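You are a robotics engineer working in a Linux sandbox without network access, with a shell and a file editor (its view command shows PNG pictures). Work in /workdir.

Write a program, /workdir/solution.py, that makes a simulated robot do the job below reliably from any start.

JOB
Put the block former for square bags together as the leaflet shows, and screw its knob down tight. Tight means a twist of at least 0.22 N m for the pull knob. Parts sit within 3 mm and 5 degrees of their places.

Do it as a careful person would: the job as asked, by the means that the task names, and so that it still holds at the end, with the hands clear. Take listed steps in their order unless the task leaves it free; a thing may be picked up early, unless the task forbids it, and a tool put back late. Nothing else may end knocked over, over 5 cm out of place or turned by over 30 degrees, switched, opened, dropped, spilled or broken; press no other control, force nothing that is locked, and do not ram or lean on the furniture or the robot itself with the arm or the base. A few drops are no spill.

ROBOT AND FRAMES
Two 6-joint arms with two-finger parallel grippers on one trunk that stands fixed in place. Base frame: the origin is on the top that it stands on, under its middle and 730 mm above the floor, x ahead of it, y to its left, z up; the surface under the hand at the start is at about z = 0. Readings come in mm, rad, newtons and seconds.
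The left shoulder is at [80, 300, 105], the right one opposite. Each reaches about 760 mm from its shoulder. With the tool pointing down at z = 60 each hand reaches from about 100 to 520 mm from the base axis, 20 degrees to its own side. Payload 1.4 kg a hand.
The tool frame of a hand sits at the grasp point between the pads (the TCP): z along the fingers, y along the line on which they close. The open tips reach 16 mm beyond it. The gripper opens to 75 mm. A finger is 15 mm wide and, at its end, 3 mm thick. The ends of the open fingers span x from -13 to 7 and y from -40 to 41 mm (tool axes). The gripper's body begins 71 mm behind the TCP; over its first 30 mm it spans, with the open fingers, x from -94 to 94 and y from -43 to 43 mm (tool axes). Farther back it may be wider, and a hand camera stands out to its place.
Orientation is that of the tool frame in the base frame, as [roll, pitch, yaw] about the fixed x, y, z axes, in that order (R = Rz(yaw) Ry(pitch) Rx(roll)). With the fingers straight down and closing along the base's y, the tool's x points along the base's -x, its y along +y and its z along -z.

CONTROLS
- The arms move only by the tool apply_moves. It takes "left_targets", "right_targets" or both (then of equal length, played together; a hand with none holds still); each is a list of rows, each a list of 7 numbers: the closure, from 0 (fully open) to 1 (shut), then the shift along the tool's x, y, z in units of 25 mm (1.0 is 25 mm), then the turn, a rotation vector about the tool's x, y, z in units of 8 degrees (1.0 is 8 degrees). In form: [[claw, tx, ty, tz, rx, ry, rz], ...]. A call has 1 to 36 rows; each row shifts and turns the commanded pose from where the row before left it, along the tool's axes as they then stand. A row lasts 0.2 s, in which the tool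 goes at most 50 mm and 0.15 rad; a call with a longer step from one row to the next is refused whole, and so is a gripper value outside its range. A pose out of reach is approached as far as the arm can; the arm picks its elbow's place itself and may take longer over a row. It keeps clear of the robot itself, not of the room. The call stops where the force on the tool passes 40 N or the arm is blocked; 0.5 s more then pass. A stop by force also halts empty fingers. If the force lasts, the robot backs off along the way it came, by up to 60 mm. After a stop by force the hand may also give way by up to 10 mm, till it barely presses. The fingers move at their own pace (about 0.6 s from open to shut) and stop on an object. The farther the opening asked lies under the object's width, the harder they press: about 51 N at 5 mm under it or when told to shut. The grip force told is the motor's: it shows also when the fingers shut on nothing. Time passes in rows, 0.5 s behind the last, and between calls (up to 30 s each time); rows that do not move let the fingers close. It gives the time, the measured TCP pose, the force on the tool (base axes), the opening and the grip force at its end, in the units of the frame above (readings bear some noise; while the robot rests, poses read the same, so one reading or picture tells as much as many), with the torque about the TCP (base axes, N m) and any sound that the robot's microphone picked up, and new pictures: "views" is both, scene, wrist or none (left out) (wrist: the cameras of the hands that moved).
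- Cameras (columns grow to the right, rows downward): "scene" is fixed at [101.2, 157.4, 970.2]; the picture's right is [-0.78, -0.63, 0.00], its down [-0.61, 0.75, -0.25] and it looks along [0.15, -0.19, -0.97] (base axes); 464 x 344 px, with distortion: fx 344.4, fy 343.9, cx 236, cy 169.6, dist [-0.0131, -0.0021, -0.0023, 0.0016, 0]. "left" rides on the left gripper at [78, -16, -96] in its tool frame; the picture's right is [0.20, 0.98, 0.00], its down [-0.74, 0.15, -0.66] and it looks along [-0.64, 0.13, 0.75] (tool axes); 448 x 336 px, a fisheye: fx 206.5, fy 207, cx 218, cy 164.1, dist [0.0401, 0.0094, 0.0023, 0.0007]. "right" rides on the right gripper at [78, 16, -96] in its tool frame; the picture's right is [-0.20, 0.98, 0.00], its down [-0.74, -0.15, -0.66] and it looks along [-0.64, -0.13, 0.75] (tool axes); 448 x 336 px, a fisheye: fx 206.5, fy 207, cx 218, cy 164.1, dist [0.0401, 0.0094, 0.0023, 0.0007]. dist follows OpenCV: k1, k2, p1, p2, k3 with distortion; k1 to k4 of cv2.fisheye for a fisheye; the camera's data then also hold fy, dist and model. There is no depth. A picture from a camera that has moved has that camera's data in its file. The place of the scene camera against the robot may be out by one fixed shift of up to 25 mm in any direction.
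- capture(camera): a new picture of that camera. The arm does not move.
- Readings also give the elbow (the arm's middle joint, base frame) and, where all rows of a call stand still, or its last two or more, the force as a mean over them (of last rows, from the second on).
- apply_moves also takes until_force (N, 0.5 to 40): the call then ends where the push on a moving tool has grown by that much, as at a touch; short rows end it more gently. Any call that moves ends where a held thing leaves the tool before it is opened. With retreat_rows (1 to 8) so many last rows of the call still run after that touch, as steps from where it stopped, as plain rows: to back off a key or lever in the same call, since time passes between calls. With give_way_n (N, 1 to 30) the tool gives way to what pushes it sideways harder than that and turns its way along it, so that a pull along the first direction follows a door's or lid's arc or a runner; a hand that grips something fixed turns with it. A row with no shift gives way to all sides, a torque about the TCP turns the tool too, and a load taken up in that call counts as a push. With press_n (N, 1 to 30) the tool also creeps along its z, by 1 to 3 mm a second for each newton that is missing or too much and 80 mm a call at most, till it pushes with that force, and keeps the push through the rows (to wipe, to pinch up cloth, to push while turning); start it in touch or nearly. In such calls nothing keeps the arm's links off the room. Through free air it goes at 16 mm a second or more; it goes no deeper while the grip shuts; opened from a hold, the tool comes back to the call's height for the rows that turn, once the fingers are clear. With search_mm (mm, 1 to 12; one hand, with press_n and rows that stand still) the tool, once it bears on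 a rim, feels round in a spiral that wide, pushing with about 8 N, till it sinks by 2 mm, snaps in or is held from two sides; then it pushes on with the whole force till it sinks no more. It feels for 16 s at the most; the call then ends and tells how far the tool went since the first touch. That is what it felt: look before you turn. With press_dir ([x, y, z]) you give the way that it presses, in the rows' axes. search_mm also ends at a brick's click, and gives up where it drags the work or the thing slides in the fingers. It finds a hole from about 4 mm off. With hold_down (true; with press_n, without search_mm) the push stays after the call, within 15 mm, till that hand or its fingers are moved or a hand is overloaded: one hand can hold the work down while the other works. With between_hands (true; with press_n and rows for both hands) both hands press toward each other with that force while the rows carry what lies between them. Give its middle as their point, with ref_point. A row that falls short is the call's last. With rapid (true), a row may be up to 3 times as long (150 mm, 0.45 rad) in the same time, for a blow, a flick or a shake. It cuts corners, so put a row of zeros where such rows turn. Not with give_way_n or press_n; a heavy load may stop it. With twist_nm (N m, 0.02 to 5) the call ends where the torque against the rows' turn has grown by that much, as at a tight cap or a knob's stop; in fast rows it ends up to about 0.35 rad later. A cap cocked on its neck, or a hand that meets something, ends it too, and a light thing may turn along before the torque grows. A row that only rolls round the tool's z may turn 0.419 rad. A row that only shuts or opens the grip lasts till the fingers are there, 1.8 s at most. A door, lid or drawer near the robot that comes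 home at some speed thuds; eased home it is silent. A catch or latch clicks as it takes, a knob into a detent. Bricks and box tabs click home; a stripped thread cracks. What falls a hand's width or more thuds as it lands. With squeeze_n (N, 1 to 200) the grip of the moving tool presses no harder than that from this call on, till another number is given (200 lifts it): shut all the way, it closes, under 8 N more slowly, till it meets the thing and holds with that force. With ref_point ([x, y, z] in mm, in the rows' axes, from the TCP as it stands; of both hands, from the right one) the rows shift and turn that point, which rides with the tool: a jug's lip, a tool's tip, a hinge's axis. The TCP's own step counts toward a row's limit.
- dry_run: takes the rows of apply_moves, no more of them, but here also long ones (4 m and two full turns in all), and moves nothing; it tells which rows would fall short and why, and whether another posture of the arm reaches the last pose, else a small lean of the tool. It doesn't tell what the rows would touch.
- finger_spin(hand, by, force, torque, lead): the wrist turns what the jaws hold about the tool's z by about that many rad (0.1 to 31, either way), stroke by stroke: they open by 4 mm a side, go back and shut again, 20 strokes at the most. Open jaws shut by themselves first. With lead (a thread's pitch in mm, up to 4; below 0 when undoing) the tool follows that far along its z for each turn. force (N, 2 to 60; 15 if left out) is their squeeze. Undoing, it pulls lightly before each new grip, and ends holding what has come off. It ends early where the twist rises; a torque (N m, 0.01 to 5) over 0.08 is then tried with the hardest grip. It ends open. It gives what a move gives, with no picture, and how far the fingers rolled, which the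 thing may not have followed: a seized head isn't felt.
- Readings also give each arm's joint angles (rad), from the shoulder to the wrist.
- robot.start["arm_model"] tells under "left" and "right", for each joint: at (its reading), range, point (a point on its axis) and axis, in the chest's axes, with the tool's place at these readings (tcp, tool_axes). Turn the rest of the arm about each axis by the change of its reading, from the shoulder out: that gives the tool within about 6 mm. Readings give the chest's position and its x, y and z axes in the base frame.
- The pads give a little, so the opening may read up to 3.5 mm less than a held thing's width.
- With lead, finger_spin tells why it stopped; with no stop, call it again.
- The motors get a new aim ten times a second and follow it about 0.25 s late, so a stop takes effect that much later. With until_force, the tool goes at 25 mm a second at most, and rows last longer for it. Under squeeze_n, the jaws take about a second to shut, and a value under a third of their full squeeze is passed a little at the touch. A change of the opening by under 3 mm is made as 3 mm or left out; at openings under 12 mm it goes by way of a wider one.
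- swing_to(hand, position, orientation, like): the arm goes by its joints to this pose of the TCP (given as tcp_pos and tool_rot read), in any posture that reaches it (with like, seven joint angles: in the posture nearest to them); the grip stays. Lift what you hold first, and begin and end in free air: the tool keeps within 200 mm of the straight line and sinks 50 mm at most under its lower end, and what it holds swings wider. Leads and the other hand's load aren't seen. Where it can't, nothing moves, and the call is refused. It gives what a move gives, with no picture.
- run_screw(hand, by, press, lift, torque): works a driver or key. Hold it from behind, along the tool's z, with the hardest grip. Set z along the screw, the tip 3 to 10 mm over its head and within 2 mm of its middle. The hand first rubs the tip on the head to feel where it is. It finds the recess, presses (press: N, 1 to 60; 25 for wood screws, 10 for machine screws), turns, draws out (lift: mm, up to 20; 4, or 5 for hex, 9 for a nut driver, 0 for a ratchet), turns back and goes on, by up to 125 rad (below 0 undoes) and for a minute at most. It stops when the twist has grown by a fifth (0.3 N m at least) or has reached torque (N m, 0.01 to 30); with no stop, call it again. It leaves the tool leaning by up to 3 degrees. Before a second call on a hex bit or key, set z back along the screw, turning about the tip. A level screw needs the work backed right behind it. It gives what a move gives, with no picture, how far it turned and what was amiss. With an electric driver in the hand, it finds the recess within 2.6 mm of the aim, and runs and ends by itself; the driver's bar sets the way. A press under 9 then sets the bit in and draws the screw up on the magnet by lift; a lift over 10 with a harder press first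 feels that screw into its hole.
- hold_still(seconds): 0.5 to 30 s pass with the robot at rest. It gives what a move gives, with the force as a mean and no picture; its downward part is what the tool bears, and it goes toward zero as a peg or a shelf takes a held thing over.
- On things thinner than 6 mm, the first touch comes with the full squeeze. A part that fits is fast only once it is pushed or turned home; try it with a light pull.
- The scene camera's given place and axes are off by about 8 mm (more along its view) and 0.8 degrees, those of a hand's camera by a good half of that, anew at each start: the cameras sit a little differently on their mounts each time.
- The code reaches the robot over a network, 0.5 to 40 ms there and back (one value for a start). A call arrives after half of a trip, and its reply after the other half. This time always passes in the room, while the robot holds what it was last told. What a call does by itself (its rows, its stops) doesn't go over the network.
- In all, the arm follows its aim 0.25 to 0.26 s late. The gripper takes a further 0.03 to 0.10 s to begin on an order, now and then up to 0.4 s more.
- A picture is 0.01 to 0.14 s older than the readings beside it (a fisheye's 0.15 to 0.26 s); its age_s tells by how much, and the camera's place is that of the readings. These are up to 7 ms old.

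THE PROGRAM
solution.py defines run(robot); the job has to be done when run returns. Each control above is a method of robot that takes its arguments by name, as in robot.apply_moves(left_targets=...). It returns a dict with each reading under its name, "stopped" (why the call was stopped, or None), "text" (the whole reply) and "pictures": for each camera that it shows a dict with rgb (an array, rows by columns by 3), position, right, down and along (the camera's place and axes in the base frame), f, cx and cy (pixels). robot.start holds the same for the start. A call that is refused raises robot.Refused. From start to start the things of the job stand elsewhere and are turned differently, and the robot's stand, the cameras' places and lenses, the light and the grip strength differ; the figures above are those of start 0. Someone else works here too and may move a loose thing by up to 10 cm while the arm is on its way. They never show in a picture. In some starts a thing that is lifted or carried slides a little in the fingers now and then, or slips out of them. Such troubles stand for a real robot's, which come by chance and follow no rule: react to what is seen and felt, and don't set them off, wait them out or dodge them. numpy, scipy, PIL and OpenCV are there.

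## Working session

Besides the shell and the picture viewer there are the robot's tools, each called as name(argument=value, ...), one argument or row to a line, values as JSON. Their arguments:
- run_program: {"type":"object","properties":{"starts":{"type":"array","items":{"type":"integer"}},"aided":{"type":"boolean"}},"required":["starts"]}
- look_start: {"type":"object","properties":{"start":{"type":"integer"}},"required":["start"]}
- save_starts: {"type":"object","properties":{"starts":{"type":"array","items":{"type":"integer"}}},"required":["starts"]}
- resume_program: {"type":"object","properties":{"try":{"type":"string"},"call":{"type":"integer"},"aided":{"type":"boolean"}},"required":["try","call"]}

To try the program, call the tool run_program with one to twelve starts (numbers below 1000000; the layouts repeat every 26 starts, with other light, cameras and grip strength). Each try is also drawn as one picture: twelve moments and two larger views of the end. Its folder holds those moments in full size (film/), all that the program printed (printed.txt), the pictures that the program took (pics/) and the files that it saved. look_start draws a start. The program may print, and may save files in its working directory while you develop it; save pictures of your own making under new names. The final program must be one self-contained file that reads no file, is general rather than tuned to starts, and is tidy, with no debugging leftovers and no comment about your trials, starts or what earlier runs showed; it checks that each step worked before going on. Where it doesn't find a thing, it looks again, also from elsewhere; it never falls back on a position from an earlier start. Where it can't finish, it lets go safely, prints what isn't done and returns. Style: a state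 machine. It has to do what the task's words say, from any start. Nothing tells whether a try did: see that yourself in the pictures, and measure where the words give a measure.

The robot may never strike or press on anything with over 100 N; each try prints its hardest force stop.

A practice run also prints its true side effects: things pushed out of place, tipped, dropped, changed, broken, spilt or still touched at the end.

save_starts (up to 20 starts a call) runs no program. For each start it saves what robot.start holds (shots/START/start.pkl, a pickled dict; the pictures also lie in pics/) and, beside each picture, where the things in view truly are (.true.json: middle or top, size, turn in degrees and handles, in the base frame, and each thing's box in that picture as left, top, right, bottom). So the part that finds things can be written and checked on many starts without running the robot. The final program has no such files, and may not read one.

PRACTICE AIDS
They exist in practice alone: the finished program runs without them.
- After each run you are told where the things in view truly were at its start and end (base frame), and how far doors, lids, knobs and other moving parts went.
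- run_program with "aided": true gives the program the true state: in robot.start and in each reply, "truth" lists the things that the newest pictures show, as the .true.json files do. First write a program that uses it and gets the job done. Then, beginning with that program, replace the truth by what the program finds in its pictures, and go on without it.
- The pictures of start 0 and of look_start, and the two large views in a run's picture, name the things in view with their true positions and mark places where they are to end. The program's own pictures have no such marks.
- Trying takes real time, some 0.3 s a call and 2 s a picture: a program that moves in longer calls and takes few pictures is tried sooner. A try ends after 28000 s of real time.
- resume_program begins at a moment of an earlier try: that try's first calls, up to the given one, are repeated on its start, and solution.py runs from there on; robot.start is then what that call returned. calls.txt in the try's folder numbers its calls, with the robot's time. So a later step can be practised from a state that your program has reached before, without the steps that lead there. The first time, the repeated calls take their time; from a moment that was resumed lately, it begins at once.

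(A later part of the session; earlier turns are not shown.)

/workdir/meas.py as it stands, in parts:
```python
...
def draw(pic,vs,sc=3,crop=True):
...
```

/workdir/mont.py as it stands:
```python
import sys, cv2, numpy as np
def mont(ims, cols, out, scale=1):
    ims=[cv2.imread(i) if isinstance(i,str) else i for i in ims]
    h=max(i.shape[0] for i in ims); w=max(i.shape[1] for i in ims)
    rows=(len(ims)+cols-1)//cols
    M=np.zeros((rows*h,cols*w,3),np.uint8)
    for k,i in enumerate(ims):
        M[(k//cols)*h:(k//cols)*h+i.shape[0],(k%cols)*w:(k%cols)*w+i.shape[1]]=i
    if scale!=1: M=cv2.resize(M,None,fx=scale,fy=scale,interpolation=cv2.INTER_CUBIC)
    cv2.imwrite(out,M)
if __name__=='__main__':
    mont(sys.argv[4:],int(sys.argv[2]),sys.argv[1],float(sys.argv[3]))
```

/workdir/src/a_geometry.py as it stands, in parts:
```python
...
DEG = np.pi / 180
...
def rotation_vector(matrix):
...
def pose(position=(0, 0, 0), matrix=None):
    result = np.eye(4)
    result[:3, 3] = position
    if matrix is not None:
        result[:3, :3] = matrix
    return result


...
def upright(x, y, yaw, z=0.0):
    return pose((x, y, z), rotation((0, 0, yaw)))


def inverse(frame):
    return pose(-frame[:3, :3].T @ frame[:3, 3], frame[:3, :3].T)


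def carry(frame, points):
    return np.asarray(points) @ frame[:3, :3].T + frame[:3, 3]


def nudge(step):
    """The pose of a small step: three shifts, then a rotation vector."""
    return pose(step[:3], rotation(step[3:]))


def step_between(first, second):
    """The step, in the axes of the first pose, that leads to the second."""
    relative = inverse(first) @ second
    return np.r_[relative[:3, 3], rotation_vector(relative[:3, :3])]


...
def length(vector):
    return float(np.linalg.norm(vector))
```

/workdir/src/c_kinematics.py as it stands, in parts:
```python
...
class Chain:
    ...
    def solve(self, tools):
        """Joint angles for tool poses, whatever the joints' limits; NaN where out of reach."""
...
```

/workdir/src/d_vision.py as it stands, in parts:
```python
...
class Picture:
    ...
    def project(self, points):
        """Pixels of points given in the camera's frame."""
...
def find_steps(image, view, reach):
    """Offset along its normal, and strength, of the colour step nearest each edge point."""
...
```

```bash
cd /workdir && cat > tmp/fr.py <<'EOF'
import pickle,numpy as np
exec(open('/workdir/src/a_geometry.py').read())
np.set_printoptions(linewidth=200,suppress=True)
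for tag,t,qc,q,qr,f,T,C in pickle.load(open('runs/010_start0/log.pkl','rb')):
    print('%-7s'%tag,'%5.1f'%t,np.round((q-qc)*1000).astype(int),np.round((qr-qc)*1000).astype(int),f,np.round(T[:3,3]-C[:3,3],1),np.round(rotation_vector(T[:3,:3]@C[:3,:3].T)/DEG,1),np.round(T[:3,3],1))
EOF
python tmp/fr.py
```

```text
go        2.1 [  3   6 -15  20  -7   6] [  3   6 -12  18  -7   7] [1.2 1.9 4.4] [-1.9  2.4  1.5] [0.5 0.6 0.1] [ 328.1 -297.6  241.5]
go        6.7 [ -4 -20  26   7  11  17] [ -4 -19  26   7  13  19] [-2.4 -4.1 -6.1] [-2.7 -7.9 -2.3] [-1.   0.5 -1.4] [247.3  -7.9 227.7]
swing     7.4 [ -4 -16  19   9   8   8] [ -4 -15  21   7   8   7] [-4.6 -4.6 -5. ] [-1.9 -6.8 -1.3] [-0.8  0.3 -0.8] [248.1  -6.8 228.7]
pre       8.3 [ 1 16 18 14 17 15] [ 0 15 20 13 17 14] [-1.3  0.8 -3.4] [ -0.1  -3.  -13.6] [-2.6  1.7 -1.2] [269.4  -0.8 263.5]
step      9.2 [ -7  -7 -12 -17 -17 -19] [ -6  -8  -9 -19 -15 -18] [ 1.4 -0.1  1.9] [3.3 3.9 8. ] [ 2.2 -1.2  0.9] [253.3   3.9 238. ]
hold     10.2 [ -6  -7 -11 -13  -8 -14] [ -6  -8  -9 -15  -8 -14] [ 2.4 -0.8  3.1] [3.4 2.5 7. ] [ 1.7 -1.2  0.6] [253.4   2.5 237. ]
hold     11.2 [ -6  -6 -12 -12 -10 -15] [ -6  -8  -7 -15  -8 -14] [1.2 0.3 2.3] [3.3 2.5 6.9] [ 1.7 -1.1  0.6] [253.3   2.5 236.9]
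hold     12.7 [ -6  -7 -10 -13 -10 -15] [ -6  -8  -7 -15  -8 -14] [ 1.6 -0.1  1.9] [3.2 2.4 6.7] [ 1.7 -1.1  0.6] [253.2   2.4 236.7]
hold     15.2 [ -6  -6 -11 -12 -10 -13] [ -6  -8  -7 -14  -8 -12] [1.9 0.  1. ] [3.  2.4 6.5] [ 1.6 -1.   0.6] [253.    2.4 236.5]
hold     19.7 [ -5  -7  -9 -11  -9 -13] [ -4  -8  -7 -14  -8 -12] [ 1.7 -1.1  1.2] [2.6 2.1 6.2] [ 1.5 -1.   0.6] [252.6   2.1 236.2]
pre      20.6 [ -6  -9 -15 -14 -17 -17] [ -6  -9 -13 -16 -16 -17] [ 1.2 -1.2  2.1] [3.1 4.5 7.6] [ 2.4 -0.8  0.8] [231.   -4.2 196.4]
step     21.5 [10 15  8 21 21 18] [10 14  9 20 23 19] [-1.   0.2 -1.5] [-3.3 -3.3 -9.4] [-2.7  1.2 -0.9] [246.7  -3.3 220.6]
hold     22.5 [11 11 10 18 20 13] [10 13  9 18 20 14] [-0.4  0.2 -2.1] [-3.6 -3.1 -8.4] [-2.4  0.9 -0.5] [246.4  -3.1 221.6]
hold     23.5 [11 11  9 18 19 12] [10 13  9 18 20 14] [-1.1  1.5 -1.8] [-3.5 -3.1 -8.3] [-2.4  0.9 -0.5] [246.5  -3.1 221.7]
hold     25.0 [11 12  8 19 19 12] [10 13  9 18 20 12] [-1.2  1.7 -1.8] [-3.5 -3.1 -8.1] [-2.4  0.9 -0.5] [246.5  -3.1 221.9]
hold     27.5 [10 11  7 18 20 13] [10 11  9 18 20 12] [-0.3  0.3 -1.5] [-3.1 -2.9 -7.6] [-2.3  0.8 -0.5] [246.9  -2.9 222.4]
hold     32.0 [ 9 11  6 18 19 10] [10 11  7 18 20 10] [-0.7  0.2 -1.6] [-2.7 -2.8 -7.1] [-2.2  0.7 -0.4] [247.3  -2.8 222.9]
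creep    32.7 [ 5  7  2 11 13  5] [ 6  7  3 10 14  6] [0.9 2.1 2.5] [-1.1 -1.7 -4. ] [-1.3  0.3 -0.3] [247.5  -2.1 223.1]
creep    33.5 [ 4  3 -2  4  9  2] [ 4  3 -1  3 10  2] [2.1 2.4 4.1] [-0.1 -0.3 -1. ] [-0.5 -0.1 -0.1] [247.1  -1.1 223.1]
creep    34.2 [-1  1 -8  2  6 -1] [ 0 -1 -5  1  8 -2] [1.9 2.5 2.3] [ 1.6 -0.1  1.7] [ 0.  -0.5 -0.1] [247.3  -1.3 223. ]
creep    34.9 [ -2  -4 -10  -3   4  -6] [-3 -5 -9 -3  4 -6] [1.5 2.1 2.2] [2.3 0.8 4.5] [ 0.7 -0.9  0.1] [246.6  -0.9 222.9]
creep    35.7 [ -5  -7  -1  -6   1 -10] [ -5  -9   1  -7   0 -10] [1.4 0.6 2.5] [ 2.5 -0.4  3. ] [ 0.7 -0.8  0.2] [245.3  -2.6 218.6]
creep    36.4 [ -4 -12  -4 -11  -2  -8] [ -5 -13  -3 -11  -2  -9] [ 1.2 -0.1  3.1] [2.4 1.  5.9] [ 1.3 -1.1  0.2] [243.8  -1.8 218.7]
creep    37.3 [ -7 -17  -1 -15  -6 -12] [ -8 -17   0 -15  -6 -11] [1.4 0.2 2.5] [2.9 0.7 6.9] [ 1.7 -1.2  0.3] [242.8  -2.6 216.9]
creep    38.0 [ -5 -17  -4 -14 -10 -12] [ -5 -18  -2 -16  -9 -13] [-0.2 -2.3  1.2] [1.9 1.8 7.8] [ 2.  -1.1  0.5] [240.3  -2.1 215. ]
creep    38.7 [ -7 -20 -10 -16 -11 -13] [ -7 -20  -6 -16 -11 -14] [ 0.5 -0.6  2. ] [ 3.   2.2 10.2] [ 2.5 -1.3  0.4] [240.   -2.3 214.7]
creep    39.4 [ -6 -16 -10 -13 -10 -12] [ -6 -17  -9 -15  -8 -11] [ 1.5 -0.4  2.9] [2.8 2.3 9. ] [ 2.2 -1.2  0.5] [238.3  -2.8 210.8]
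creep    40.2 [ -8 -16 -10 -14 -11 -10] [ -8 -16  -9 -16 -12 -11] [-0.1 -0.6  0.8] [3.3 2.4 9. ] [ 2.3 -1.1  0.3] [237.3  -3.4 208.1]
creep    40.9 [ -4 -18  -3 -15  -9  -9] [ -3 -18  -3 -14  -7  -8] [-0.6 -1.9  0.6] [1.6 2.1 7.6] [ 2.  -1.   0.4] [234.1  -4.4 204.1]
creep    41.6 [ -8 -20  -1 -16 -13 -13] [ -7 -20   0 -17 -11 -10] [ 1.3 -0.8  2.1] [2.4 1.6 7.6] [ 2.2 -0.9  0.4] [233.4  -5.6 201.5]
creep    42.3 [ -6 -18  -5 -17 -10 -11] [ -6 -19  -4 -19  -8  -9] [ 1.9 -1.   1.2] [2.5 2.7 7.9] [ 2.2 -1.1  0.4] [232.   -5.3 199.2]
creep    43.0 [ -2 -15   0 -14  -6  -6] [ -2 -13   0 -15  -4  -5] [-0.5  0.9  1.8] [1.2 1.7 5.2] [ 1.5 -0.8  0.3] [232.2  -5.5 199.1]
creep    43.7 [  1 -10   3  -9  -2  -3] [ 0 -9  4 -9 -2 -3] [-2.  -1.1 -1.7] [0.  0.9 2.7] [ 0.8 -0.5  0.2] [232.5  -5.6 199.2]
creep    44.4 [ 3 -4  5 -5  1  3] [ 3 -5  8 -7  2  1] [-1.4 -0.4 -0.9] [-0.9  0.2  0.1] [ 0.1 -0.1 -0. ] [233.1  -5.6 199.2]
creep    45.1 [ 4 -2 11 -3  3  6] [ 5 -1 12 -3  4  5] [-0.3  0.3 -0.7] [-1.9 -0.8 -2.6] [-0.5  0.2 -0.1] [233.6  -5.9 199.2]
creep    45.8 [ 7  3 14  2  7  9] [ 7  3 16  1  8  9] [-1.6 -0.2 -3. ] [-3.  -1.6 -5.2] [-1.1  0.5 -0.2] [234.   -6.1 199.3]
creep    46.7 [ 4  6 12  7  8  6] [ 4  7 13  7  9  6] [-2.9 -1.4 -3.7] [-2.1 -2.4 -5.9] [-1.5  0.6 -0.2] [236.3  -6.3 201.3]
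creep    47.4 [ 7 10 15 11 11  8] [ 6 11 17  9 11  7] [-2.1 -0.4 -2.1] [-3.2 -3.1 -8.6] [-2.1  1.  -0.2] [236.7  -6.4 201.4]
creep    48.3 [ 6 15 16 13 11 10] [ 7 15 18 13 12 11] [-1.2  1.  -2. ] [ -3.2  -3.3 -10.5] [-2.4  1.3 -0.4] [238.2  -6.1 202.3]
creep    49.0 [ 6 18 19 18 12 10] [ 7 17 22 15 12 11] [-0.4  0.8 -3.2] [ -3.8  -4.2 -12.7] [-2.9  1.6 -0.4] [239.   -6.4 202.9]
creep    49.7 [ 3 20 17 15 12  9] [ 4 18 19 12 13 10] [ 0.1  2.3 -1.3] [ -2.1  -3.6 -12.4] [-2.7  1.5 -0.5] [242.2  -5.3 206. ]
creep    50.4 [ 6 21 19 17 11 13] [ 5 20 23 15 11 12] [-0.3  1.5 -2.9] [ -3.4  -3.7 -13.7] [-3.   1.8 -0.6] [242.3  -4.9 207.6]
creep    51.1 [ 7 18 19 11 13 15] [ 7 19 20 12 14 14] [-0.3  0.8 -2.7] [ -3.   -2.6 -12.4] [-2.6  1.5 -0.7] [244.2  -3.4 211.7]
creep    51.8 [ 8 20 15  9 14 18] [ 8 19 17  9 14 17] [-0.2  2.2 -1.5] [ -2.4  -1.3 -11.9] [-2.5  1.4 -0.8] [246.2  -1.7 215.2]
creep    52.5 [ 7 24  8 15 13  9] [ 8 23 10 13 15 10] [ 0.   1.3 -2. ] [ -1.8  -1.1 -11.8] [-2.6  1.3 -0.3] [248.2  -1.1 218.2]
dither   55.1 [ 3 12  2  8  7  4] [ 4 10  5  6  7  3] [2.1 1.7 1.7] [-0.4 -0.6 -5.6] [-1.3  0.6 -0.2] [247.5  -0.9 223. ]
dither   57.6 [-3  1  4 10  6  4] [-3  2  5  8  7  3] [-0.1 -0.2 -0.4] [ 0.  -3.3 -2.6] [-0.9  0.4 -0.5] [248.2   3.8 227.5]
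dither   60.1 [ 2 13  9  2  6  5] [ 2 13  8  2  6  5] [ 1.9  1.2 -0.1] [ 0.1 -0.2 -7.4] [-1.3  0.7 -0.3] [258.3  -1.8 227.9]
dither   62.6 [  0   0   2 -11   8   0] [ -1  -1   4 -12   8   0] [1.6 0.3 1.2] [ 2.6  1.  -0.2] [ 0.1 -0.6 -0.2] [249.3   1.  226. ]
dither   66.9 [-1  5  1  6  1 -4] [-1  5  2  4  1 -4] [ 0.9 -0.9 -1. ] [ 0.2 -1.1 -2.4] [-0.6  0.2  0.1] [248.7   3.6 230.4]
dither   71.2 [-1  1  9 -1  2 -1] [-1 -1 11 -3  1  0] [ 0.  -1.1 -0.7] [ 0.  -0.9 -3.2] [-0.5  0.2 -0. ] [252.4  -4.1 227.5]
dither   75.5 [ 0  0  9 -5  3  0] [ 0  0 11 -6  2  0] [-1.2 -1.1 -2.4] [ 0.4 -0.4 -2.5] [-0.3  0.  -0.1] [247.1  -4.2 224.9]
dither   80.0 [ 1  0  3  1  4 -1] [ 0  1  2  2  3 -3] [-1.5 -2.6 -1. ] [-0.  -0.8 -1. ] [-0.3 -0.  -0. ] [247.9   1.5 225.4]
up       80.7 [  9 -16  26 -36  16  14] [ 10 -16  27 -37  16  15] [-3.9 -2.2 -4.6] [ 0.5  2.5 -0.3] [ 0.7 -1.1 -0.6] [250.5   2.5 244.7]
up       81.4 [  9 -23  27 -36  16  11] [  8 -23  28 -37  16  12] [-4.8 -3.8 -5.2] [0.3 1.9 2. ] [ 1.  -1.4 -0.5] [250.3   1.9 262. ]
down     82.1 [  8 -10  -3   0  16  11] [  8 -11  -1  -3  16  12] [0.8 1.6 3.2] [-1.5 -0.8  3.8] [ 0.1 -0.8 -0.5] [248.5  -0.8 259.8]
down     82.8 [ 9 -2 -8 14 16 12] [ 8 -2 -5 12 16 12] [0.4 1.9 3.4] [-2.5 -2.   1.6] [-0.7 -0.2 -0.5] [247.5  -2.  253.6]
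down     83.5 [ 8  5 -3 12 17 11] [ 8  4 -3 12 16 12] [1.9 3.3 3.5] [-1.7 -1.4 -1.8] [-1.1  0.1 -0.5] [248.3  -1.4 246.2]
down     84.2 [ 8 12 -2 13 18 10] [ 7 12  0 11 16 10] [2.  3.9 4.9] [-0.9 -1.1 -4.7] [-1.6  0.3 -0.5] [249.1  -1.1 239.3]
down     85.0 [ 8 18 -6 12 16 10] [ 7 18 -4  9 16 10] [3.2 5.9 4.8] [-0.1  0.4 -5.5] [-1.6  0.4 -0.4] [249.9   0.4 234.5]
down     85.7 [ 4 15  0 10 11  8] [ 5 15  0 10 13  9] [3.1 5.5 3.7] [-0.4 -0.6 -5.8] [-1.5  0.6 -0.4] [249.6  -0.6 230.2]
down     86.5 [ 2 17 -4 12 11  7] [ 3 17 -4 12 11  7] [3.1 5.3 5.8] [ 0.3 -0.7 -5.6] [-1.5  0.6 -0.4] [250.3  -0.7 226.4]
down     87.2 [ 3 15 -4 13 11  7] [ 3 16 -2 13 11  7] [2.9 5.4 4.8] [-0.2 -1.  -5.2] [-1.5  0.6 -0.4] [249.8  -1.  222.8]
down     87.9 [  3  18 -10  17  11   7] [ 3 16 -6 14 11  7] [3.1 4.5 4.3] [ 0.1 -0.7 -4.4] [-1.5  0.6 -0.4] [250.1  -0.7 219.6]
down     88.6 [ 2 19 -8 15 10  6] [ 1 17 -5 13 11  5] [3.  6.3 4.7] [ 0.6 -0.7 -5.1] [-1.5  0.6 -0.4] [250.6  -0.7 214.9]
down     89.3 [ 1 16 -4 13 10  5] [ 1 17 -4 13 11  5] [2.6 5.4 4.1] [ 0.4 -1.2 -5.4] [-1.5  0.6 -0.4] [250.4  -1.2 210.6]
down     90.0 [ 2 15 -2 12 10  6] [ 1 13  1 10 11  5] [1.7 5.3 3.5] [ 0.1 -1.3 -5.6] [-1.5  0.6 -0.4] [250.1  -1.3 206.4]
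down     90.7 [ 1 15 -5 14  9  6] [ 1 15 -4 13 11  5] [2.9 4.8 4. ] [ 0.2 -1.4 -4.9] [-1.4  0.6 -0.4] [250.2  -1.4 203.1]
down     91.4 [ 3 16 -6 13 12  8] [ 3 15 -6 13 11  7] [3.4 5.4 3.7] [ 0.2 -0.9 -4.7] [-1.4  0.5 -0.5] [250.2  -0.9 199.3]
down     92.1 [ 2 18 -6 14 10  6] [ 3 17 -4 12 11  7] [3.  5.7 4.2] [ 0.4 -1.  -5.3] [-1.5  0.6 -0.4] [250.4  -1.  194.7]
```

```bash
cd /workdir && cat > tmp/fing.py <<'EOF'
import pickle,numpy as np,cv2,sys
sys.path.insert(0,'/workdir')
from mont import mont
L=pickle.load(open('runs/008_start19/log.pkl','rb'))
ims=[]
for i in (0,2):
    r=L[i]['pic']['rgb'];im=(255*(r[...,::-1]/255)**0.5).astype(np.uint8)
    ims.append(cv2.resize(im[90:336,30:420],None,fx=2,fy=2,interpolation=cv2.INTER_CUBIC))
mont(ims,2,'tmp/a.png')
print(L[0]['pic'].keys(),{k:v for k,v in L[0]['pic'].items() if k!='rgb'})
EOF
python tmp/fing.py
```

```text
dict_keys(['position', 'right', 'down', 'along', 'f', 'cx', 'cy', 'fy', 'dist', 'model', 'age_s', 'rgb']) {'position': array([263.7, 299.6, 291.1]), 'right': array([-0.7919,  0.5843, -0.1772]), 'down': array([-0.3377, -0.1773,  0.9245]), 'along': array([0.5087, 0.7919, 0.3377]), 'f': 206.5, 'cx': 218.0, 'cy': 164.1, 'fy': 207.0, 'dist': array([0.0401, 0.0094, 0.0023, 0.0007]), 'model': 'fisheye', 'age_s': 0.226}
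```

View /workdir/tmp/a.png

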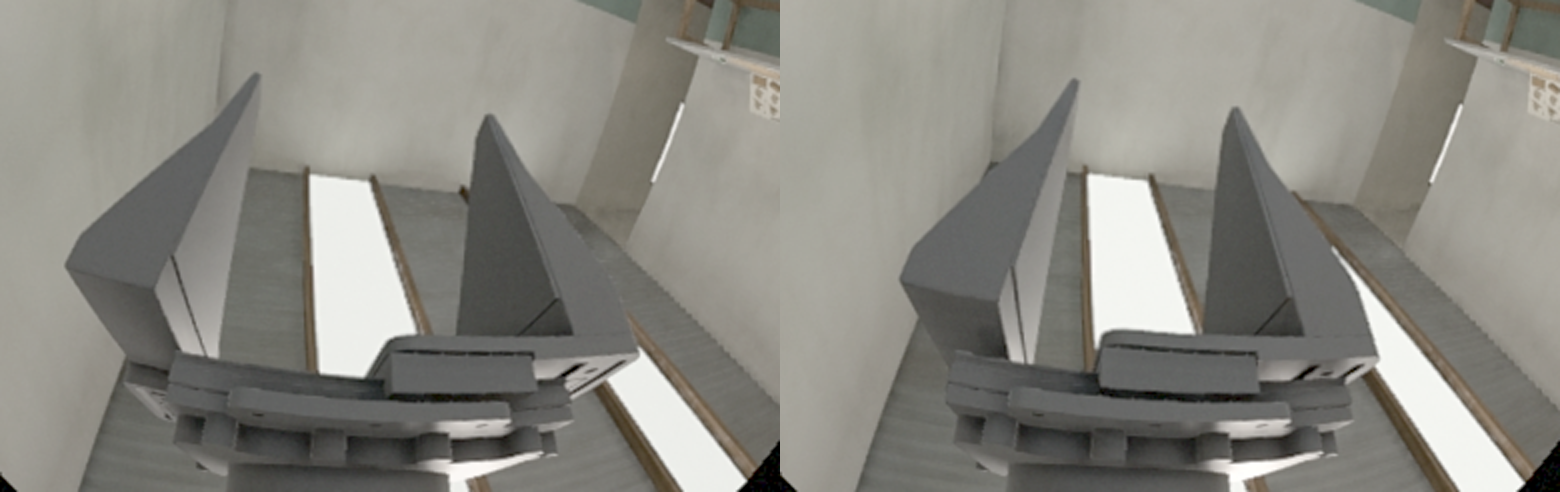

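```bash
cd /workdir && cat > tmp/fingfit.py <<'EOF'
import pickle,sys
sys.path.insert(0,'/workdir')
from meas import *
import scipy.sparse as sp
np.set_printoptions(linewidth=200,suppress=True,precision=2)
data=[]
for s in range(40):
    st=pickle.load(open(f'shots/{s}/start.pkl','rb'))
    for h in('left','right'):
        T=pose(st[h+'_tcp_pos'],Rotation.from_euler('xyz',st[h+'_tool_rot']).as_matrix());p=Picture(st['pictures'][h])
        data.append((p,inverse(T)@p.told_pose,st[h+'_opening'],len(data),h))
M={h:np.mean([d[1] for d in data if d[4]==h],0) for h in('left','right')}
for h in M:
    u,_,v=np.linalg.svd(M[h][:3,:3]);M[h][:3,:3]=u@v;print(M[h]*1000//1, np.std([step_between(M[h],d[1]) for d in data if d[4]==h],0)*[1,1,1,57,57,57])
print(set(d[2] for d in data))
L=pickle.load(open('runs/008_start19/log.pkl','rb'))
for i in range(14):
    h=L[i]['h']
    if L[i]['r'][h+'_opening']>20:data.append((Picture(L[i]['pic']),M[h],L[i]['r'][h+'_opening'],80+(h=='right'),h))
N0=np.array([(7,2.5,15.5),(7,5,0),(7,8,-15),(7,16,-35),(7,25,-56),(7,0,16),(-7,0,16),(-20,0,1),(-35,0,-18),(-50,0,-37)],float)
free=np.array([(1,1,1),(1,1,0),(1,1,0),(1,1,0),(1,1,0),(1,0,1),(1,0,1),(0,0,1),(0,0,1),(0,0,1)],bool)
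E=[(0,1),(1,2),(2,3),(3,4),(0,5),(5,6),(6,7),(7,8),(8,9)]
ia=[];ib=[];fr=[]
for a,b in E:
    n=max(2,round(length(N0[a]-N0[b])/2))
    for f in(np.arange(n)+.5)/n:ia.append(a);ib.append(b);fr.append(f)
ia,ib,fr=map(np.array,(ia,ib,fr))
def pts(N,op,gap):
    P=N[ia]*(1-fr[:,None])+N[ib]*fr[:,None];D=N[ib]-N[ia];P=P+(0,op/2+gap,0)
    return np.vstack([P,P*(1,-1,1)]),np.vstack([D,D*(1,-1,1)])
class V:pass
N=N0.copy();gap=0;m=np.zeros((82,6));sig=np.array([4,4,4,.01,.01,.01])
def px(N,gap,m,d):return d[0].project(carry(inverse(M[d[4]]@nudge(m)),pts(N,d[2],gap)[0]))
for it,reach in enumerate((14,12,10,8,6,4,3,2,2,2,2,2)):
    nf=free.sum()+1;n=nf+82*6;H=np.zeros((n,n));g=np.zeros(n);good=[]
    for d in data:
        pic=d[0];k=d[3];P,Dd=pts(N,d[2],gap);C=inverse(M[d[4]]@nudge(m[k]));v=V();v.pixels=pic.project(carry(C,P))
        t=pic.project(carry(C,P+.01*Dd))-v.pixels;v.tangent=t/np.linalg.norm(t,axis=1)[:,None];v.normal=np.c_[-v.tangent[:,1],v.tangent[:,0]];v.room=np.full(len(P),99.)
        off,st=find_steps(np.sqrt(pic.rgb)*16,v,reach);w=st**2/(st**2+15**2)/(1+(off/max(.4,reach/4))**2)/.5**2*(v.pixels[:,1]<248)
        good.append(((np.abs(off)<.6)&(st>8)).mean())
        J=[]
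        for idx in np.argwhere(free):
            N2=N.copy();N2[tuple(idx)]+=.01;J.append(((px(N2,gap,m[k],d)-v.pixels)*v.normal).sum(1)/.01)
        J.append(((px(N,gap+.01,m[k],d)-v.pixels)*v.normal).sum(1)/.01)
        for j in range(6):
            e=np.zeros(6);e[j]=1e-4;J.append(((px(N,gap,m[k]+e,d)-v.pixels)*v.normal).sum(1)/1e-4)
        J=np.array(J).T;ix=np.r_[np.arange(nf),nf+6*k+np.arange(6)];H[np.ix_(ix,ix)]+=J.T@(J*w[:,None]);g[ix]+=J.T@(w*off)
    pr=np.r_[np.full(nf,1/(3. if it>2 else .02)**2),np.tile(1/sig**2,82)];x=np.r_[(N-N0)[free],gap,m.ravel()]
    dx=np.linalg.solve(H+np.diag(pr),g-pr*x);N[free]+=dx[:nf-1];gap+=dx[nf-1];m+=dx[nf:].reshape(-1,6)
    print(reach,np.percentile(good,[0,10,50,90]))
print(N,gap);print(m[0:80:2].mean(0)*[1,1,1,57,57,57],m[1:80:2].mean(0)*[1,1,1,57,57,57],m.std(0)*[1,1,1,57,57,57],np.abs(m).max(0)*[1,1,1,57,57,57]);print(m[80:]*[1,1,1,57,57,57])
print(np.round(good,2))
pickle.dump((N,gap,m,M),open('tmp/finger.pkl','wb'))
ims=[]
for i in (0,1,7,80,84,int(np.argmin(good))):
    d=data[i];p=px(N,gap,m[d[3]],d);im=draw(d[0],[(p[::2],np.ones(len(p)))],2,False);ims.append(im[200:560,100:740])
mont(ims,3,'tmp/a.png',0.8)
EOF
OMP_NUM_THREADS=1 python tmp/fingfit.py
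```

```text
[[   202.   -739.   -643.  78410.]
 [   979.    152.    133. -16237.]
 [    -1.   -657.    754. -96673.]
 [     0.      0.      0.   1000.]] [0.72 0.68 0.57 0.06 0.06 0.06]
[[  -203.   -739.   -643.  78178.]
 [   979.   -153.   -134.  16203.]
 [     0.   -657.    754. -96972.]
 [     0.      0.      0.   1000.]] [0.18 0.2  0.66 0.06 0.07 0.06]
{74.9, 75.0, 75.1}
14 [0.   0.   0.06 0.22]
12 [0.05 0.22 0.57 0.7 ]
10 [0.17 0.44 0.69 0.76]
8 [0.37 0.58 0.73 0.78]
6 [0.41 0.63 0.9  0.94]
4 [0.43 0.75 0.92 0.96]
3 [0.46 0.8  0.93 0.96]
2 [0.46 0.81 0.94 0.96]
2 [0.43 0.82 0.94 0.96]
2 [0.46 0.83 0.94 0.96]
2 [0.51 0.84 0.94 0.96]
2 [0.57 0.84 0.94 0.96]
[[  5.08   2.01  14.96]
 [  5.56   4.32   0.  ]
 [  6.91   6.01 -15.  ]
 [  8.81  12.37 -35.  ]
 [  8.79  20.84 -56.  ]
 [  3.67   0.    16.77]
 [ -7.01   0.    16.85]
 [-20.     0.     2.03]
 [-35.     0.   -20.81]
 [-50.     0.   -45.54]] 1.0918989775221941
[ 1.26  2.23 -1.04  0.04 -0.31 -0.41] [-0.35  0.56 -0.69  0.1   0.69  0.43] [2.48 2.71 4.87 0.37 0.6  0.5 ] [ 6.22  6.54 11.71  1.38  1.57  1.1 ]
[[ 2.12  3.82 -0.5   0.85 -0.56 -0.25]
 [-5.    4.62  0.16  1.13  0.33  0.67]]
[0.94 0.92 0.96 0.95 0.95 0.96 0.93 0.95 0.93 0.91 0.92 0.94 0.95 0.97 0.96 0.96 0.94 0.95 0.83 0.92 0.94 0.94 0.95 0.93 0.9  0.87 0.96 0.96 0.97 0.85 0.93 0.96 0.93 0.96 0.96 0.96 0.75 0.92 0.94
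 0.96 0.95 0.93 0.94 0.89 0.57 0.95 0.94 0.96 0.94 0.94 0.95 0.75 0.91 0.92 0.93 0.96 0.95 0.97 0.96 0.96 0.88 0.91 0.88 0.91 0.96 0.97 0.96 0.96 0.93 0.96 0.96 0.95 0.96 0.93 0.93 0.96 0.96 0.94
 0.95 0.9  0.83 0.91 0.81 0.78 0.64 0.87 0.93 0.94 0.85 0.64]
```

```bash
cd /workdir && sed -e 's/^N0=.*/N0=np.array([(6,2.5,15.5),(6,5,0),(7,7,-15),(8,13,-35),(5,0,16),(-7,0,16),(-20,0,2),(-35,0,-20)],float)/' -e 's/^free=.*/free=np.array([(1,1,1),(1,1,0),(1,1,0),(1,1,0),(1,0,1),(1,0,1),(0,0,1),(0,0,1)],bool)/' -e 's/^E=.*/E=[(0,1),(1,2),(2,3),(0,4),(4,5),(5,6),(6,7)]/' -e 's/(14,12,10,8,6,4,3,2,2,2,2,2)/(14,12,10,8,6,4,3,2,2,2,2,2,2,2,2,2)/' tmp/fingfit.py > tmp/fingfit2.py && OMP_NUM_THREADS=1 python tmp/fingfit2.py | tail -22
```

```text
2 [0.45 0.91 0.99 1.  ]
2 [0.35 0.9  0.99 1.  ]
2 [0.35 0.9  0.99 1.  ]
2 [0.38 0.9  0.99 1.  ]
2 [0.41 0.9  0.99 1.  ]
2 [0.44 0.91 0.99 1.  ]
2 [0.46 0.92 0.99 1.  ]
2 [0.52 0.91 0.99 1.  ]
[[  4.94   2.13  14.15]
 [  5.3    4.45   0.  ]
 [  6.2    6.47 -15.  ]
 [  7.37  13.57 -35.  ]
 [  3.68   0.    14.93]
 [ -6.66   0.    14.92]
 [-20.     0.    -0.27]
 [-35.     0.   -23.26]] 0.6690539897171709
[ 0.86  2.86 -1.35 -0.03 -0.17 -0.24] [ 0.01  1.09 -0.55  0.    0.51  0.24] [2.36 2.85 4.7  0.31 0.43 0.36] [ 5.98  7.75 11.8   0.87  1.1   0.88]
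[[ 1.83  3.93 -0.2   0.62 -0.45 -0.19]
 [-4.56  4.72  0.4   0.87  0.17  0.54]]
[0.96 0.99 0.98 0.99 1.   0.99 1.   1.   0.98 1.   0.96 0.99 1.   0.98 1.   0.99 0.96 1.   0.88 0.98 1.   0.98 0.97 1.   0.89 0.92 1.   1.   1.   0.91 0.99 1.   0.95 0.99 0.99 1.   0.83 0.98 0.99
 1.   1.   1.   1.   0.93 0.52 1.   0.99 1.   1.   0.99 1.   0.68 0.98 0.52 0.93 1.   0.97 1.   1.   1.   0.93 1.   0.94 0.93 1.   1.   1.   1.   0.96 1.   0.97 1.   1.   0.99 0.99 1.   0.99 0.97
 0.99 0.99 0.9  0.93 0.93 0.94 0.82 1.   0.99 0.97 0.96 0.9 ]
```

```bash
cd /workdir && cat kinfit2.py; cat kinfit.py | head -60; OMP_NUM_THREADS=1 timeout 500 python kinfit2.py | tail -40
```

```text
src=open('kinfit.py').read()
exec(src[:src.index('    def res(')].replace("for start,h,sel in((7,'right',range(38)),(7,'left',range(38)),(13,'left',range(38,50))):","ALL=[]\nfor start,h,sel in((7,'right',range(38)),(7,'left',range(38)),(13,'left',range(38,50))):")+"    ALL.append((start,h,k,obs,objs))\n")
G=dict(off=(6,[.04]*6),cam=(6,[4]*3+[.008]*3),base=(6,[5]*3+[.02]*3),sag=(6,[.005,.005,.005,.03,.03,.03]),lash=(6,[.01]*6),gain=(6,[.02]*6),ln=(2,[3,3]))
for start,h,k,obs,objs in ALL:
    def res(x,use,show=False):
        p={};i=0;pr=[]
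        for g,(n,s) in G.items():
            if g in use:p[g]=x[i:i+n]*s;i+=n
            else:p[g]=np.zeros(n)
        xo=x[i:].reshape(-1,3)*[.3,.3,.005];r=[]
        for q,M,key,T,W,tau,i in obs:
            o=objs[key];To=upright(*(o[1]+xo[o[0]]),z=3 if o[2]=='sole' else 0)
            qq=q+p['off']+p['sag']*tau+p['lash']*np.tanh(tau/.05)+p['gain']*(q-k.at)
            pp,R,_,P=k.fk(qq,True);pp=pp+p['ln'][0]*(P[2]-P[1])/264+p['ln'][1]*(P[3]-P[2])/252
            B=shift(*k.pt[0]);Tc=B@nudge(p['base'])@inverse(B)@pose(pp,R)@M@nudge(p['cam']);e=step_between(T,inverse(Tc)@To);r.append(W@e)
            if show:print('   ',i,e[:3].round(1),(e[3:]/DEG).round(2),(W@e).round(1))
        if show is None:print({g:(v*[1,1,1,1/DEG,1/DEG,1/DEG] if g in('cam','base') else v/DEG if g!='ln' else v).round(2).tolist() for g,v in p.items() if g in use})
        return np.r_[np.concatenate(r),x]
    for use in(('off','cam','base'),('off','cam','base','sag'),('off','cam','sag','gain'),('off','cam','base','sag','lash'),tuple(G)):
        s=least_squares(res,np.zeros(sum(G[g][0] for g in use)+3*len(objs)),args=(use,),loss='soft_l1',f_scale=2)
        print(start,h,len(obs),use,round(s.cost,1));res(s.x,use,None)
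    if h=='right':res(s.x,use,True)
from meas import *
from kin import Kin,J
d,V=pickle.load(open('tmp/dims.pkl','rb'));S={k:Shape(*v) for k,v in parts(d).items()}
L=pickle.load(open('runs/007_start7/log.pkl','rb'))+pickle.load(open('runs/006_start13/log.pkl','rb'))[:15]
def torques(k,q):
    p,R,Jm,P=k.fk(q,True);A=Jm[3:].T
    com=[(1,1.2,(P[1]+P[2])/2),(2,1.0,(P[2]+P[3])/2),(3,0.45,(P[3]+P[4])/2),(4,0.4,P[5]),(5,0.7,p+R@[-35,0,-95])]
    return np.array([sum(np.cross(c-P[j],[0,0,-9.81e-3*m])@A[j] for l,m,c in com if l>=j) for j in range(6)])
for start,h,sel in((7,'right',range(38)),(7,'left',range(38)),(13,'left',range(38,50))):
    st=pickle.load(open(f'shots/{start}/start.pkl','rb'));k=Kin(st,h);obs=[];objs={}
    for i,n,T,T0 in V:
        e=L[i]
        if e['h']!=h or i not in sel:continue
        pic=Picture(e['pic']);f=fit(pic,S[n],T,reaches=(2,));t=e['tag'][3];key=tuple(t['centre'])
        objs.setdefault(key,(len(objs),np.array([*t['centre'][:2],t['yaw']*DEG]),n))
        C=np.linalg.inv(f[5]/0.7**2+np.diag([1e-3]*3+[10]*3))+np.diag([.15**2]*3+[(.08*DEG)**2]*3)
        Tt=pose(e['p'],e['R']);pf,Rf=k.fk(e['q'])
        q=k.ik(e['p'],e['R'],e['q'])
        obs.append((q,inverse(Tt)@pic.told_pose,key,f[0],np.linalg.cholesky(np.linalg.inv(C)).T,torques(k,q),i))
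    def res(x,mode,show=False):
        r=[]
        for q,M,key,T,W,tau,i in obs:
            o=objs[key];To=upright(*(o[1]+x[24+3*o[0]:27+3*o[0]]),z=3 if o[2]=='sole' else 0)
            qq=q+x[:6]+(x[12:18]*tau if mode>0 else 0)+(x[18:24]*np.tanh(tau/0.05) if mode>1 else 0)
            Tc=pose(*k.fk(qq))@M@nudge(x[6:12]);e=step_between(T,inverse(Tc)@To);r.append(W@e)
            if show:print('   ',i,e[:3].round(1),(e[3:]/DEG).round(2),(W@e).round(1),tau.round(2))
        return np.r_[np.concatenate(r),x[:6]/.04,x[6:9]/4,x[9:12]/.008,x[12:18]/np.array([.01,.01,.01,.05,.05,.05]),x[18:24]/.01,(x[24:].reshape(-1,3)/[.3,.3,.005]).ravel()]
    for mode in(0,1,2):
        s=least_squares(res,np.zeros(24+3*len(objs)),args=(mode,),loss='soft_l1',f_scale=2,x_scale='jac');x=s.x
        print(start,h,len(obs),mode,round(s.cost,1),'off',(x[:6]/DEG).round(2),'cam',x[6:9].round(1),(x[9:12]/DEG).round(2),'c',(x[12:18]*1000).round(1),'b',(x[18:24]*1000).round(1))
    if h=='right':res(x,2,True)
    10 [-0.4  0.  -0. ] [ 0.08  0.11 -0.01] [-1.9 -0.2 -0.3  0.7  1.3 -0.1]
    11 [0.1 0.3 0.4] [0.14 0.06 0.04] [0.8 1.4 2.3 1.3 0.7 0.4]
    12 [-1.   0.3  0.1] [ 0.05  0.16 -0.2 ] [-5.1  1.5  0.8  0.4  1.6 -2. ]
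    13 [ 0.4 -0.5 -0.2] [ 0.11 -0.18  0.05] [ 2.5 -2.7  0.   0.5 -1.1  0.3]
    14 [ 0.2 -0.1  0.6] [-0.33  0.17  0.1 ] [ 0.8 -0.6  2.4 -2.2  1.2  0.4]
    16 [ 0.3 -0.2 -0.1] [-0.2  -0.16 -0.07] [ 0.9  0.  -0.5 -1.5 -1.5 -0.8]
    17 [0.1 0.1 0.5] [ 0.09 -0.18  0.01] [-0.2  0.3  3.2  1.  -1.6  0.1]
    18 [-0.  -0.2  0.1] [0.08 0.13 0.01] [ 0.5 -1.6  0.5  0.9  1.1  0.1]
    19 [-0.5  0.9 -0.5] [-0.09  0.28  0.18] [-2.   3.4 -1.4 -0.3  2.   0.9]
    20 [ 0.1 -0.3  0.4] [ 0.13 -0.4   0.11] [ 1.3 -1.3  0.9  0.3 -1.9  0.5]
    22 [-0.2  0.1 -0.2] [-0.04 -0.16  0.11] [-1.7  0.8 -1.1 -0.7 -1.6  1. ]
    23 [ 0.2 -0.8  0.2] [-0.07 -0.01 -0.19] [ 1.4 -3.8  0.8 -0.2 -0.3 -1.8]
    24 [-0.2  0.6 -0.1] [ 0.07 -0.16  0.11] [-1.7  3.5 -0.4  0.5 -1.9  1.2]
    25 [ 0.1 -0.1 -0.2] [-0.07  0.11  0.14] [ 1.  -0.9 -0.3 -0.2  0.9  1. ]
    26 [ 0.2  0.2 -0. ] [ 0.08 -0.19 -0.32] [ 0.3  1.3 -0.7  0.3 -1.1 -1.6]
    28 [0.3 0.3 0.1] [ 0.59  0.33 -0.06] [ 1.3  1.5  0.3  2.6  1.8 -0.7]
    29 [-0.3 -0.2 -0.1] [ 0.2   0.27 -0.11] [-2.4 -1.3 -0.9  1.2  1.4 -1.1]
    30 [-0.  -0.2 -0. ] [ 0.2   0.07 -0.09] [-0.2 -1.1 -0.3  0.9  0.3 -0.9]
    31 [ 0.3  0.1 -0.2] [0.07 0.1  0.13] [ 1.7  0.6 -1.1  0.2  1.2  1.4]
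    32 [-0.3  0.  -0.1] [ 0.36 -0.04 -0.01] [-1.4  0.  -0.6  1.9 -0.4 -0.1]
7 left 8 ('off', 'cam', 'base') 263.7
{'off': [-0.33, 0.71, 0.48, 0.17, -1.33, 2.23], 'cam': [2.29, 2.95, -5.74, -0.76, 0.15, -0.13], 'base': [1.89, 3.37, -6.67, -0.18, -0.77, 0.08]}
7 left 8 ('off', 'cam', 'base', 'sag') 247.4
{'off': [-0.26, 0.89, -1.58, -0.54, -1.4, 2.13], 'cam': [2.18, 2.9, -2.41, -1.14, 0.33, -0.11], 'base': [0.59, 2.65, -0.82, -0.41, -0.88, 0.06], 'sag': [-0.0, 0.03, 0.56, -0.53, 4.69, 0.06]}
7 left 8 ('off', 'cam', 'sag', 'gain') 267.9
{'off': [-0.89, -0.1, -0.35, -0.27, -1.42, 1.95], 'cam': [2.97, 2.86, -1.51, -1.3, 0.12, -0.34], 'sag': [0.0, 0.04, 0.29, -0.31, 4.1, -0.0], 'gain': [0.23, -0.23, 0.18, 0.03, -0.66, 0.45]}
7 left 8 ('off', 'cam', 'base', 'sag', 'lash') 246.1
{'off': [-0.25, 0.86, -1.5, -0.93, -1.34, 2.21], 'cam': [2.12, 3.42, -2.66, -1.11, 0.31, -0.09], 'base': [0.55, 2.66, 0.2, -0.45, -0.91, 0.06], 'sag': [0.0, 0.04, 0.63, 1.3, 4.02, 0.06], 'lash': [0.0, 0.05, -0.09, -0.35, 0.1, 0.15]}
7 left 8 ('off', 'cam', 'base', 'sag', 'lash', 'gain', 'ln') 236.7
{'off': [0.14, 0.57, -0.95, -0.91, -1.58, 2.53], 'cam': [2.02, 3.03, -1.88, -1.38, 0.35, -0.08], 'base': [2.9, 5.24, -0.53, -0.3, -0.95, -0.04], 'sag': [-0.0, 0.14, 0.29, 1.3, 3.33, -0.02], 'lash': [0.0, 0.04, -0.06, -0.44, 0.2, -0.05], 'gain': [0.24, -0.69, 1.0, -0.58, -0.77, 0.15], 'ln': [0.32, -3.95]}
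13 left 12 ('off', 'cam', 'base') 164.4
{'off': [0.17, 0.32, 0.26, 0.94, 0.22, -1.17], 'cam': [-3.24, 1.99, -9.21, -0.26, 0.62, -0.31], 'base': [5.63, -0.47, -1.93, -0.15, -0.27, -0.04]}
13 left 12 ('off', 'cam', 'base', 'sag') 127.2
{'off': [0.14, -0.38, 0.2, 0.62, 0.19, -1.4], 'cam': [-2.97, 0.04, -7.23, -0.17, 0.4, -0.3], 'base': [5.79, -1.17, 1.44, -0.23, -0.29, -0.03], 'sag': [0.0, 0.08, 0.09, 0.56, 0.86, -0.16]}
13 left 12 ('off', 'cam', 'sag', 'gain') 129.0
{'off': [-0.1, 1.35, -1.5, 0.64, 0.27, -1.3], 'cam': [-2.19, 0.04, -7.71, 0.02, 0.08, -0.17], 'sag': [-0.0, -0.12, 0.21, 0.24, -1.58, 0.02], 'gain': [-0.46, 1.0, 0.29, -0.07, -0.74, -0.32]}
13 left 12 ('off', 'cam', 'base', 'sag', 'lash') 101.4
{'off': [0.07, -0.32, 0.64, 0.61, 0.17, -1.28], 'cam': [-2.43, -0.64, -7.16, -0.17, 0.31, -0.26], 'base': [5.01, -0.77, 1.5, -0.15, -0.29, -0.02], 'sag': [0.0, 0.03, -0.05, 0.57, 0.43, -0.12], 'lash': [-0.0, 0.27, 0.04, 0.13, 0.06, -0.27]}
13 left 12 ('off', 'cam', 'base', 'sag', 'lash', 'gain', 'ln') 73.1
{'off': [0.46, -0.75, 1.89, -0.4, 0.12, -1.17], 'cam': [-2.98, -3.79, -5.15, -0.32, 0.2, -0.02], 'base': [3.54, 2.25, 1.13, -0.38, -0.36, -0.11], 'sag': [0.0, 0.04, 0.07, 0.58, -0.13, 0.03], 'lash': [0.0, 0.25, 0.11, 0.11, 0.06, 0.07], 'gain': [-0.52, -0.4, -0.99, -0.25, -0.87, -0.12], 'ln': [8.38, 6.1]}
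```

```bash
cd /workdir && cat > tmp/lay.py <<'EOF'
import json,glob,pickle,numpy as np
exec(open('/workdir/src/a_geometry.py').read())
LAY={}
for s in range(40):
    th={}
    for f in glob.glob(f'shots/{s}/pics/*.true.json'):
        for t in json.load(open(f))['things']:th[(t['name'],tuple(t['centre']))]=t
    LAY.setdefault(s%26,{}).update(th)
out={}
for s,th in LAY.items():
    T=list(th.values());out[s]=T;L=[t for t in T if t['name']=='leaflet'];B=[t for t in T if 'bag' in t['name']]
    def d(p,t):
        l=np.abs(carry(inverse(upright(*t['centre'][:2],t['yaw']*DEG)),[p[0],p[1],0]))[:2]-np.array(t['size'][:2])/2;return round(length(np.maximum(l,0)))
    P=[t for t in T if t['name'] not in('leaflet','banded white bag stack')]
    near=min(length(np.subtract(a['centre'][:2],b['centre'][:2])) for a in P for b in P if a is not b)
    print(s,len(P),'leaf',L and(L[0]['centre'][:2],L[0]['yaw']),L and('base',d((60,300),L[0]),d((60,-300),L[0]),'site',d((250,0),L[0]),'part',sorted((d(t['centre'],L[0]),t['name'][:3]) for t in P)[:2]),'bag',B and(B[0]['centre'][:2],min(d(t['centre'],B[0]) for t in P)),'near',round(near),'far',max((round(min(length(np.subtract(t['centre'][:2],(60,y))) for y in(300,-300))),t['name'][:3]) for t in P))
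pickle.dump(out,open('tmp/layouts.pkl','wb'))
EOF
python tmp/lay.py | tr -d "'[]"
```

```text
0 8 leaf (661.0, -37.0, -89.0) (base, 517, 511, site, 314, part, (69, pul), (92, cov)) bag (660.0, 510.0, 256) near 81 far (448, pul)
1 8 leaf (649.0, -30.0, -91.0) (base, 510, 493, site, 303, part, (73, gus), (154, cor)) bag (660.0, 510.0, 260) near 84 far (435, gus)
2 8 leaf (650.0, 63.0, -84.0) (base, 474, 536, site, 308, part, (65, pul), (136, fil)) bag (660.0, 610.0, 257) near 96 far (413, pul)
3 8 leaf (637.0, 156.0, -94.0) (base, 489, 530, site, 279, part, (68, fil), (131, cor)) bag (660.0, 610.0, 415) near 91 far (462, fil)
4 8 leaf (617.0, 82.0, -43.0) (base, 368, 563, site, 214, part, (144, gus), (187, cor)) bag (247.0, 474.0, 277) near 121 far (513, fil)
5 8 leaf (538.0, -15.0, -141.0) (base, 449, 341, site, 97, part, (104, pul), (123, gus)) bag  near 118 far (488, cor)
6 8 leaf (653.0, -20.0, -89.0) (base, 505, 505, site, 306, part, (151, fil), (176, gus)) bag (660.0, 510.0, 138) near 72 far (432, gus)
7 8 leaf (636.0, -9.0, -88.0) (base, 483, 493, site, 289, part, (72, for), (187, pul)) bag (660.0, 510.0, 363) near 101 far (493, for)
8 8 leaf (646.0, -29.0, -91.0) (base, 507, 490, site, 300, part, (74, pul), (144, fil)) bag (660.0, 510.0, 256) near 114 far (467, pul)
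9 8 leaf (652.0, -202.0, -95.0) (base, 588, 485, site, 322, part, (84, cor), (165, cov)) bag (660.0, 410.0, 152) near 110 far (492, cor)
10 8 leaf (462.0, -261.0, -134.0) (base, 582, 192, site, 237, part, (92, cov), (214, fil)) bag  near 71 far (397, fil)
11 8 leaf (625.0, 25.0, -88.0) (base, 466, 489, site, 279, part, (84, fil), (99, gus)) bag (660.0, 610.0, 343) near 92 far (469, gus)
12 8 leaf (609.0, 39.0, -131.0) (base, 489, 417, site, 159, part, (91, gus), (141, fil)) bag  near 83 far (478, fil)
13 8 leaf (653.0, -45.0, -93.0) (base, 524, 488, site, 308, part, (114, pul), (152, cov)) bag (660.0, 510.0, 261) near 108 far (414, pul)
14 8 leaf (482.0, -241.0, -134.0) (base, 583, 208, site, 238, part, (86, cov), (124, for)) bag  near 104 far (479, pul)
15 8 leaf (594.0, 53.0, -87.0) (base, 429, 469, site, 250, part, (106, for), (110, cov)) bag (610.0, 560.0, 312) near 80 far (441, for)
16 8 leaf (597.0, -132.0, -133.0) (base, 591, 333, site, 247, part, (68, pul), (148, fil)) bag  near 106 far (493, pul)
17 8 leaf (598.0, -34.0, -139.0) (base, 509, 375, site, 160, part, (67, gus), (161, fil)) bag  near 95 far (521, fil)
18 8 leaf (636.0, 202.0, -97.0) (base, 487, 548, site, 265, part, (87, gus), (106, fil)) bag  near 93 far (434, cov)
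19 8 leaf (622.0, 56.0, -144.0) (base, 443, 454, site, 146, part, (87, fil), (96, gus)) bag  near 90 far (639, gus)
20 8 leaf (595.0, 115.0, -94.0) (base, 450, 474, site, 240, part, (96, pul), (130, cor)) bag (610.0, 660.0, 221) near 103 far (417, cor)
21 8 leaf (622.0, -58.0, -89.0) (base, 486, 470, site, 274, part, (60, fil), (144, for)) bag (660.0, 510.0, 292) near 106 far (411, fil)
22 8 leaf (639.0, -18.0, -93.0) (base, 504, 478, site, 293, part, (82, gus), (147, gus)) bag (660.0, 610.0, 292) near 102 far (453, gus)
23 8 leaf (660.0, 56.0, -93.0) (base, 515, 515, site, 310, part, (96, for), (119, cor)) bag (660.0, 510.0, 292) near 70 far (425, for)
24 8 leaf (699.0, -9.0, -40.0) (base, 484, 545, site, 232, part, (173, for), (208, cor)) bag (247.0, 474.0, 307) near 97 far (497, cov)
25 8 leaf (479.0, -334.0, -177.0) (base, 585, 207, site, 249, part, (88, gus), (127, fil)) bag  near 76 far (636, cor)
```

```bash
cd /workdir && python - <<'EOF'
import pickle
from mont import mont
for s in range(26):
    st=pickle.load(open(f'shots/{s}/start.pkl','rb'));print(s,st['left_tcp_pos'],st['right_tcp_pos'],end=' | ' if s%2==0 else '\n')
mont([f'shots/{s}/pics/000_{c}.png' for c in('scene','right') for s in(10,14,25)],3,'tmp/a.png',1)
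EOF
```

```text
0 [397.3, 294.3, 116.0] [397.3, -294.8, 123.5] | 1 [397.3, 294.7, 114.0] [398.0, -294.4, 121.7]
2 [397.8, 294.4, 126.6] [398.6, -295.6, 121.5] | 3 [397.5, 293.9, 114.7] [397.5, -294.1, 122.0]
4 [306.6, 295.3, 143.2] [397.8, -295.2, 121.9] | 5 [398.1, 294.5, 111.5] [298.8, -242.4, 124.9]
6 [397.6, 294.6, 115.5] [398.5, -295.1, 121.7] | 7 [398.1, 294.7, 114.2] [397.5, -295.1, 121.5]
8 [397.3, 294.4, 114.6] [398.8, -294.3, 122.1] | 9 [398.0, 295.0, 114.6] [397.9, -294.8, 121.7]
10 [397.3, 295.0, 118.3] [299.5, -242.8, 125.5] | 11 [397.0, 294.0, 120.0] [397.3, -293.9, 126.3]
12 [397.7, 294.3, 116.9] [386.9, -217.7, 124.0] | 13 [397.6, 294.7, 118.1] [398.5, -294.8, 124.1]
14 [397.4, 294.7, 117.4] [299.0, -242.1, 125.3] | 15 [398.0, 294.8, 114.8] [398.4, -294.5, 122.1]
16 [397.9, 294.3, 116.6] [305.9, -295.2, 125.2] | 17 [397.5, 294.8, 117.6] [306.2, -294.7, 125.0]
18 [397.5, 295.7, 121.8] [398.2, -294.3, 122.0] | 19 [397.4, 294.4, 121.0] [387.7, -220.0, 119.1]
20 [397.3, 294.7, 107.2] [398.1, -295.2, 121.4] | 21 [397.1, 294.5, 114.2] [397.5, -294.2, 121.7]
22 [397.7, 294.2, 114.3] [397.7, -295.0, 121.9] | 23 [397.9, 294.1, 114.7] [398.2, -295.1, 122.2]
24 [398.4, 294.3, 114.4] [398.0, -294.5, 121.6] | 25 [397.2, 293.7, 116.7] [387.9, -220.1, 123.8]
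```

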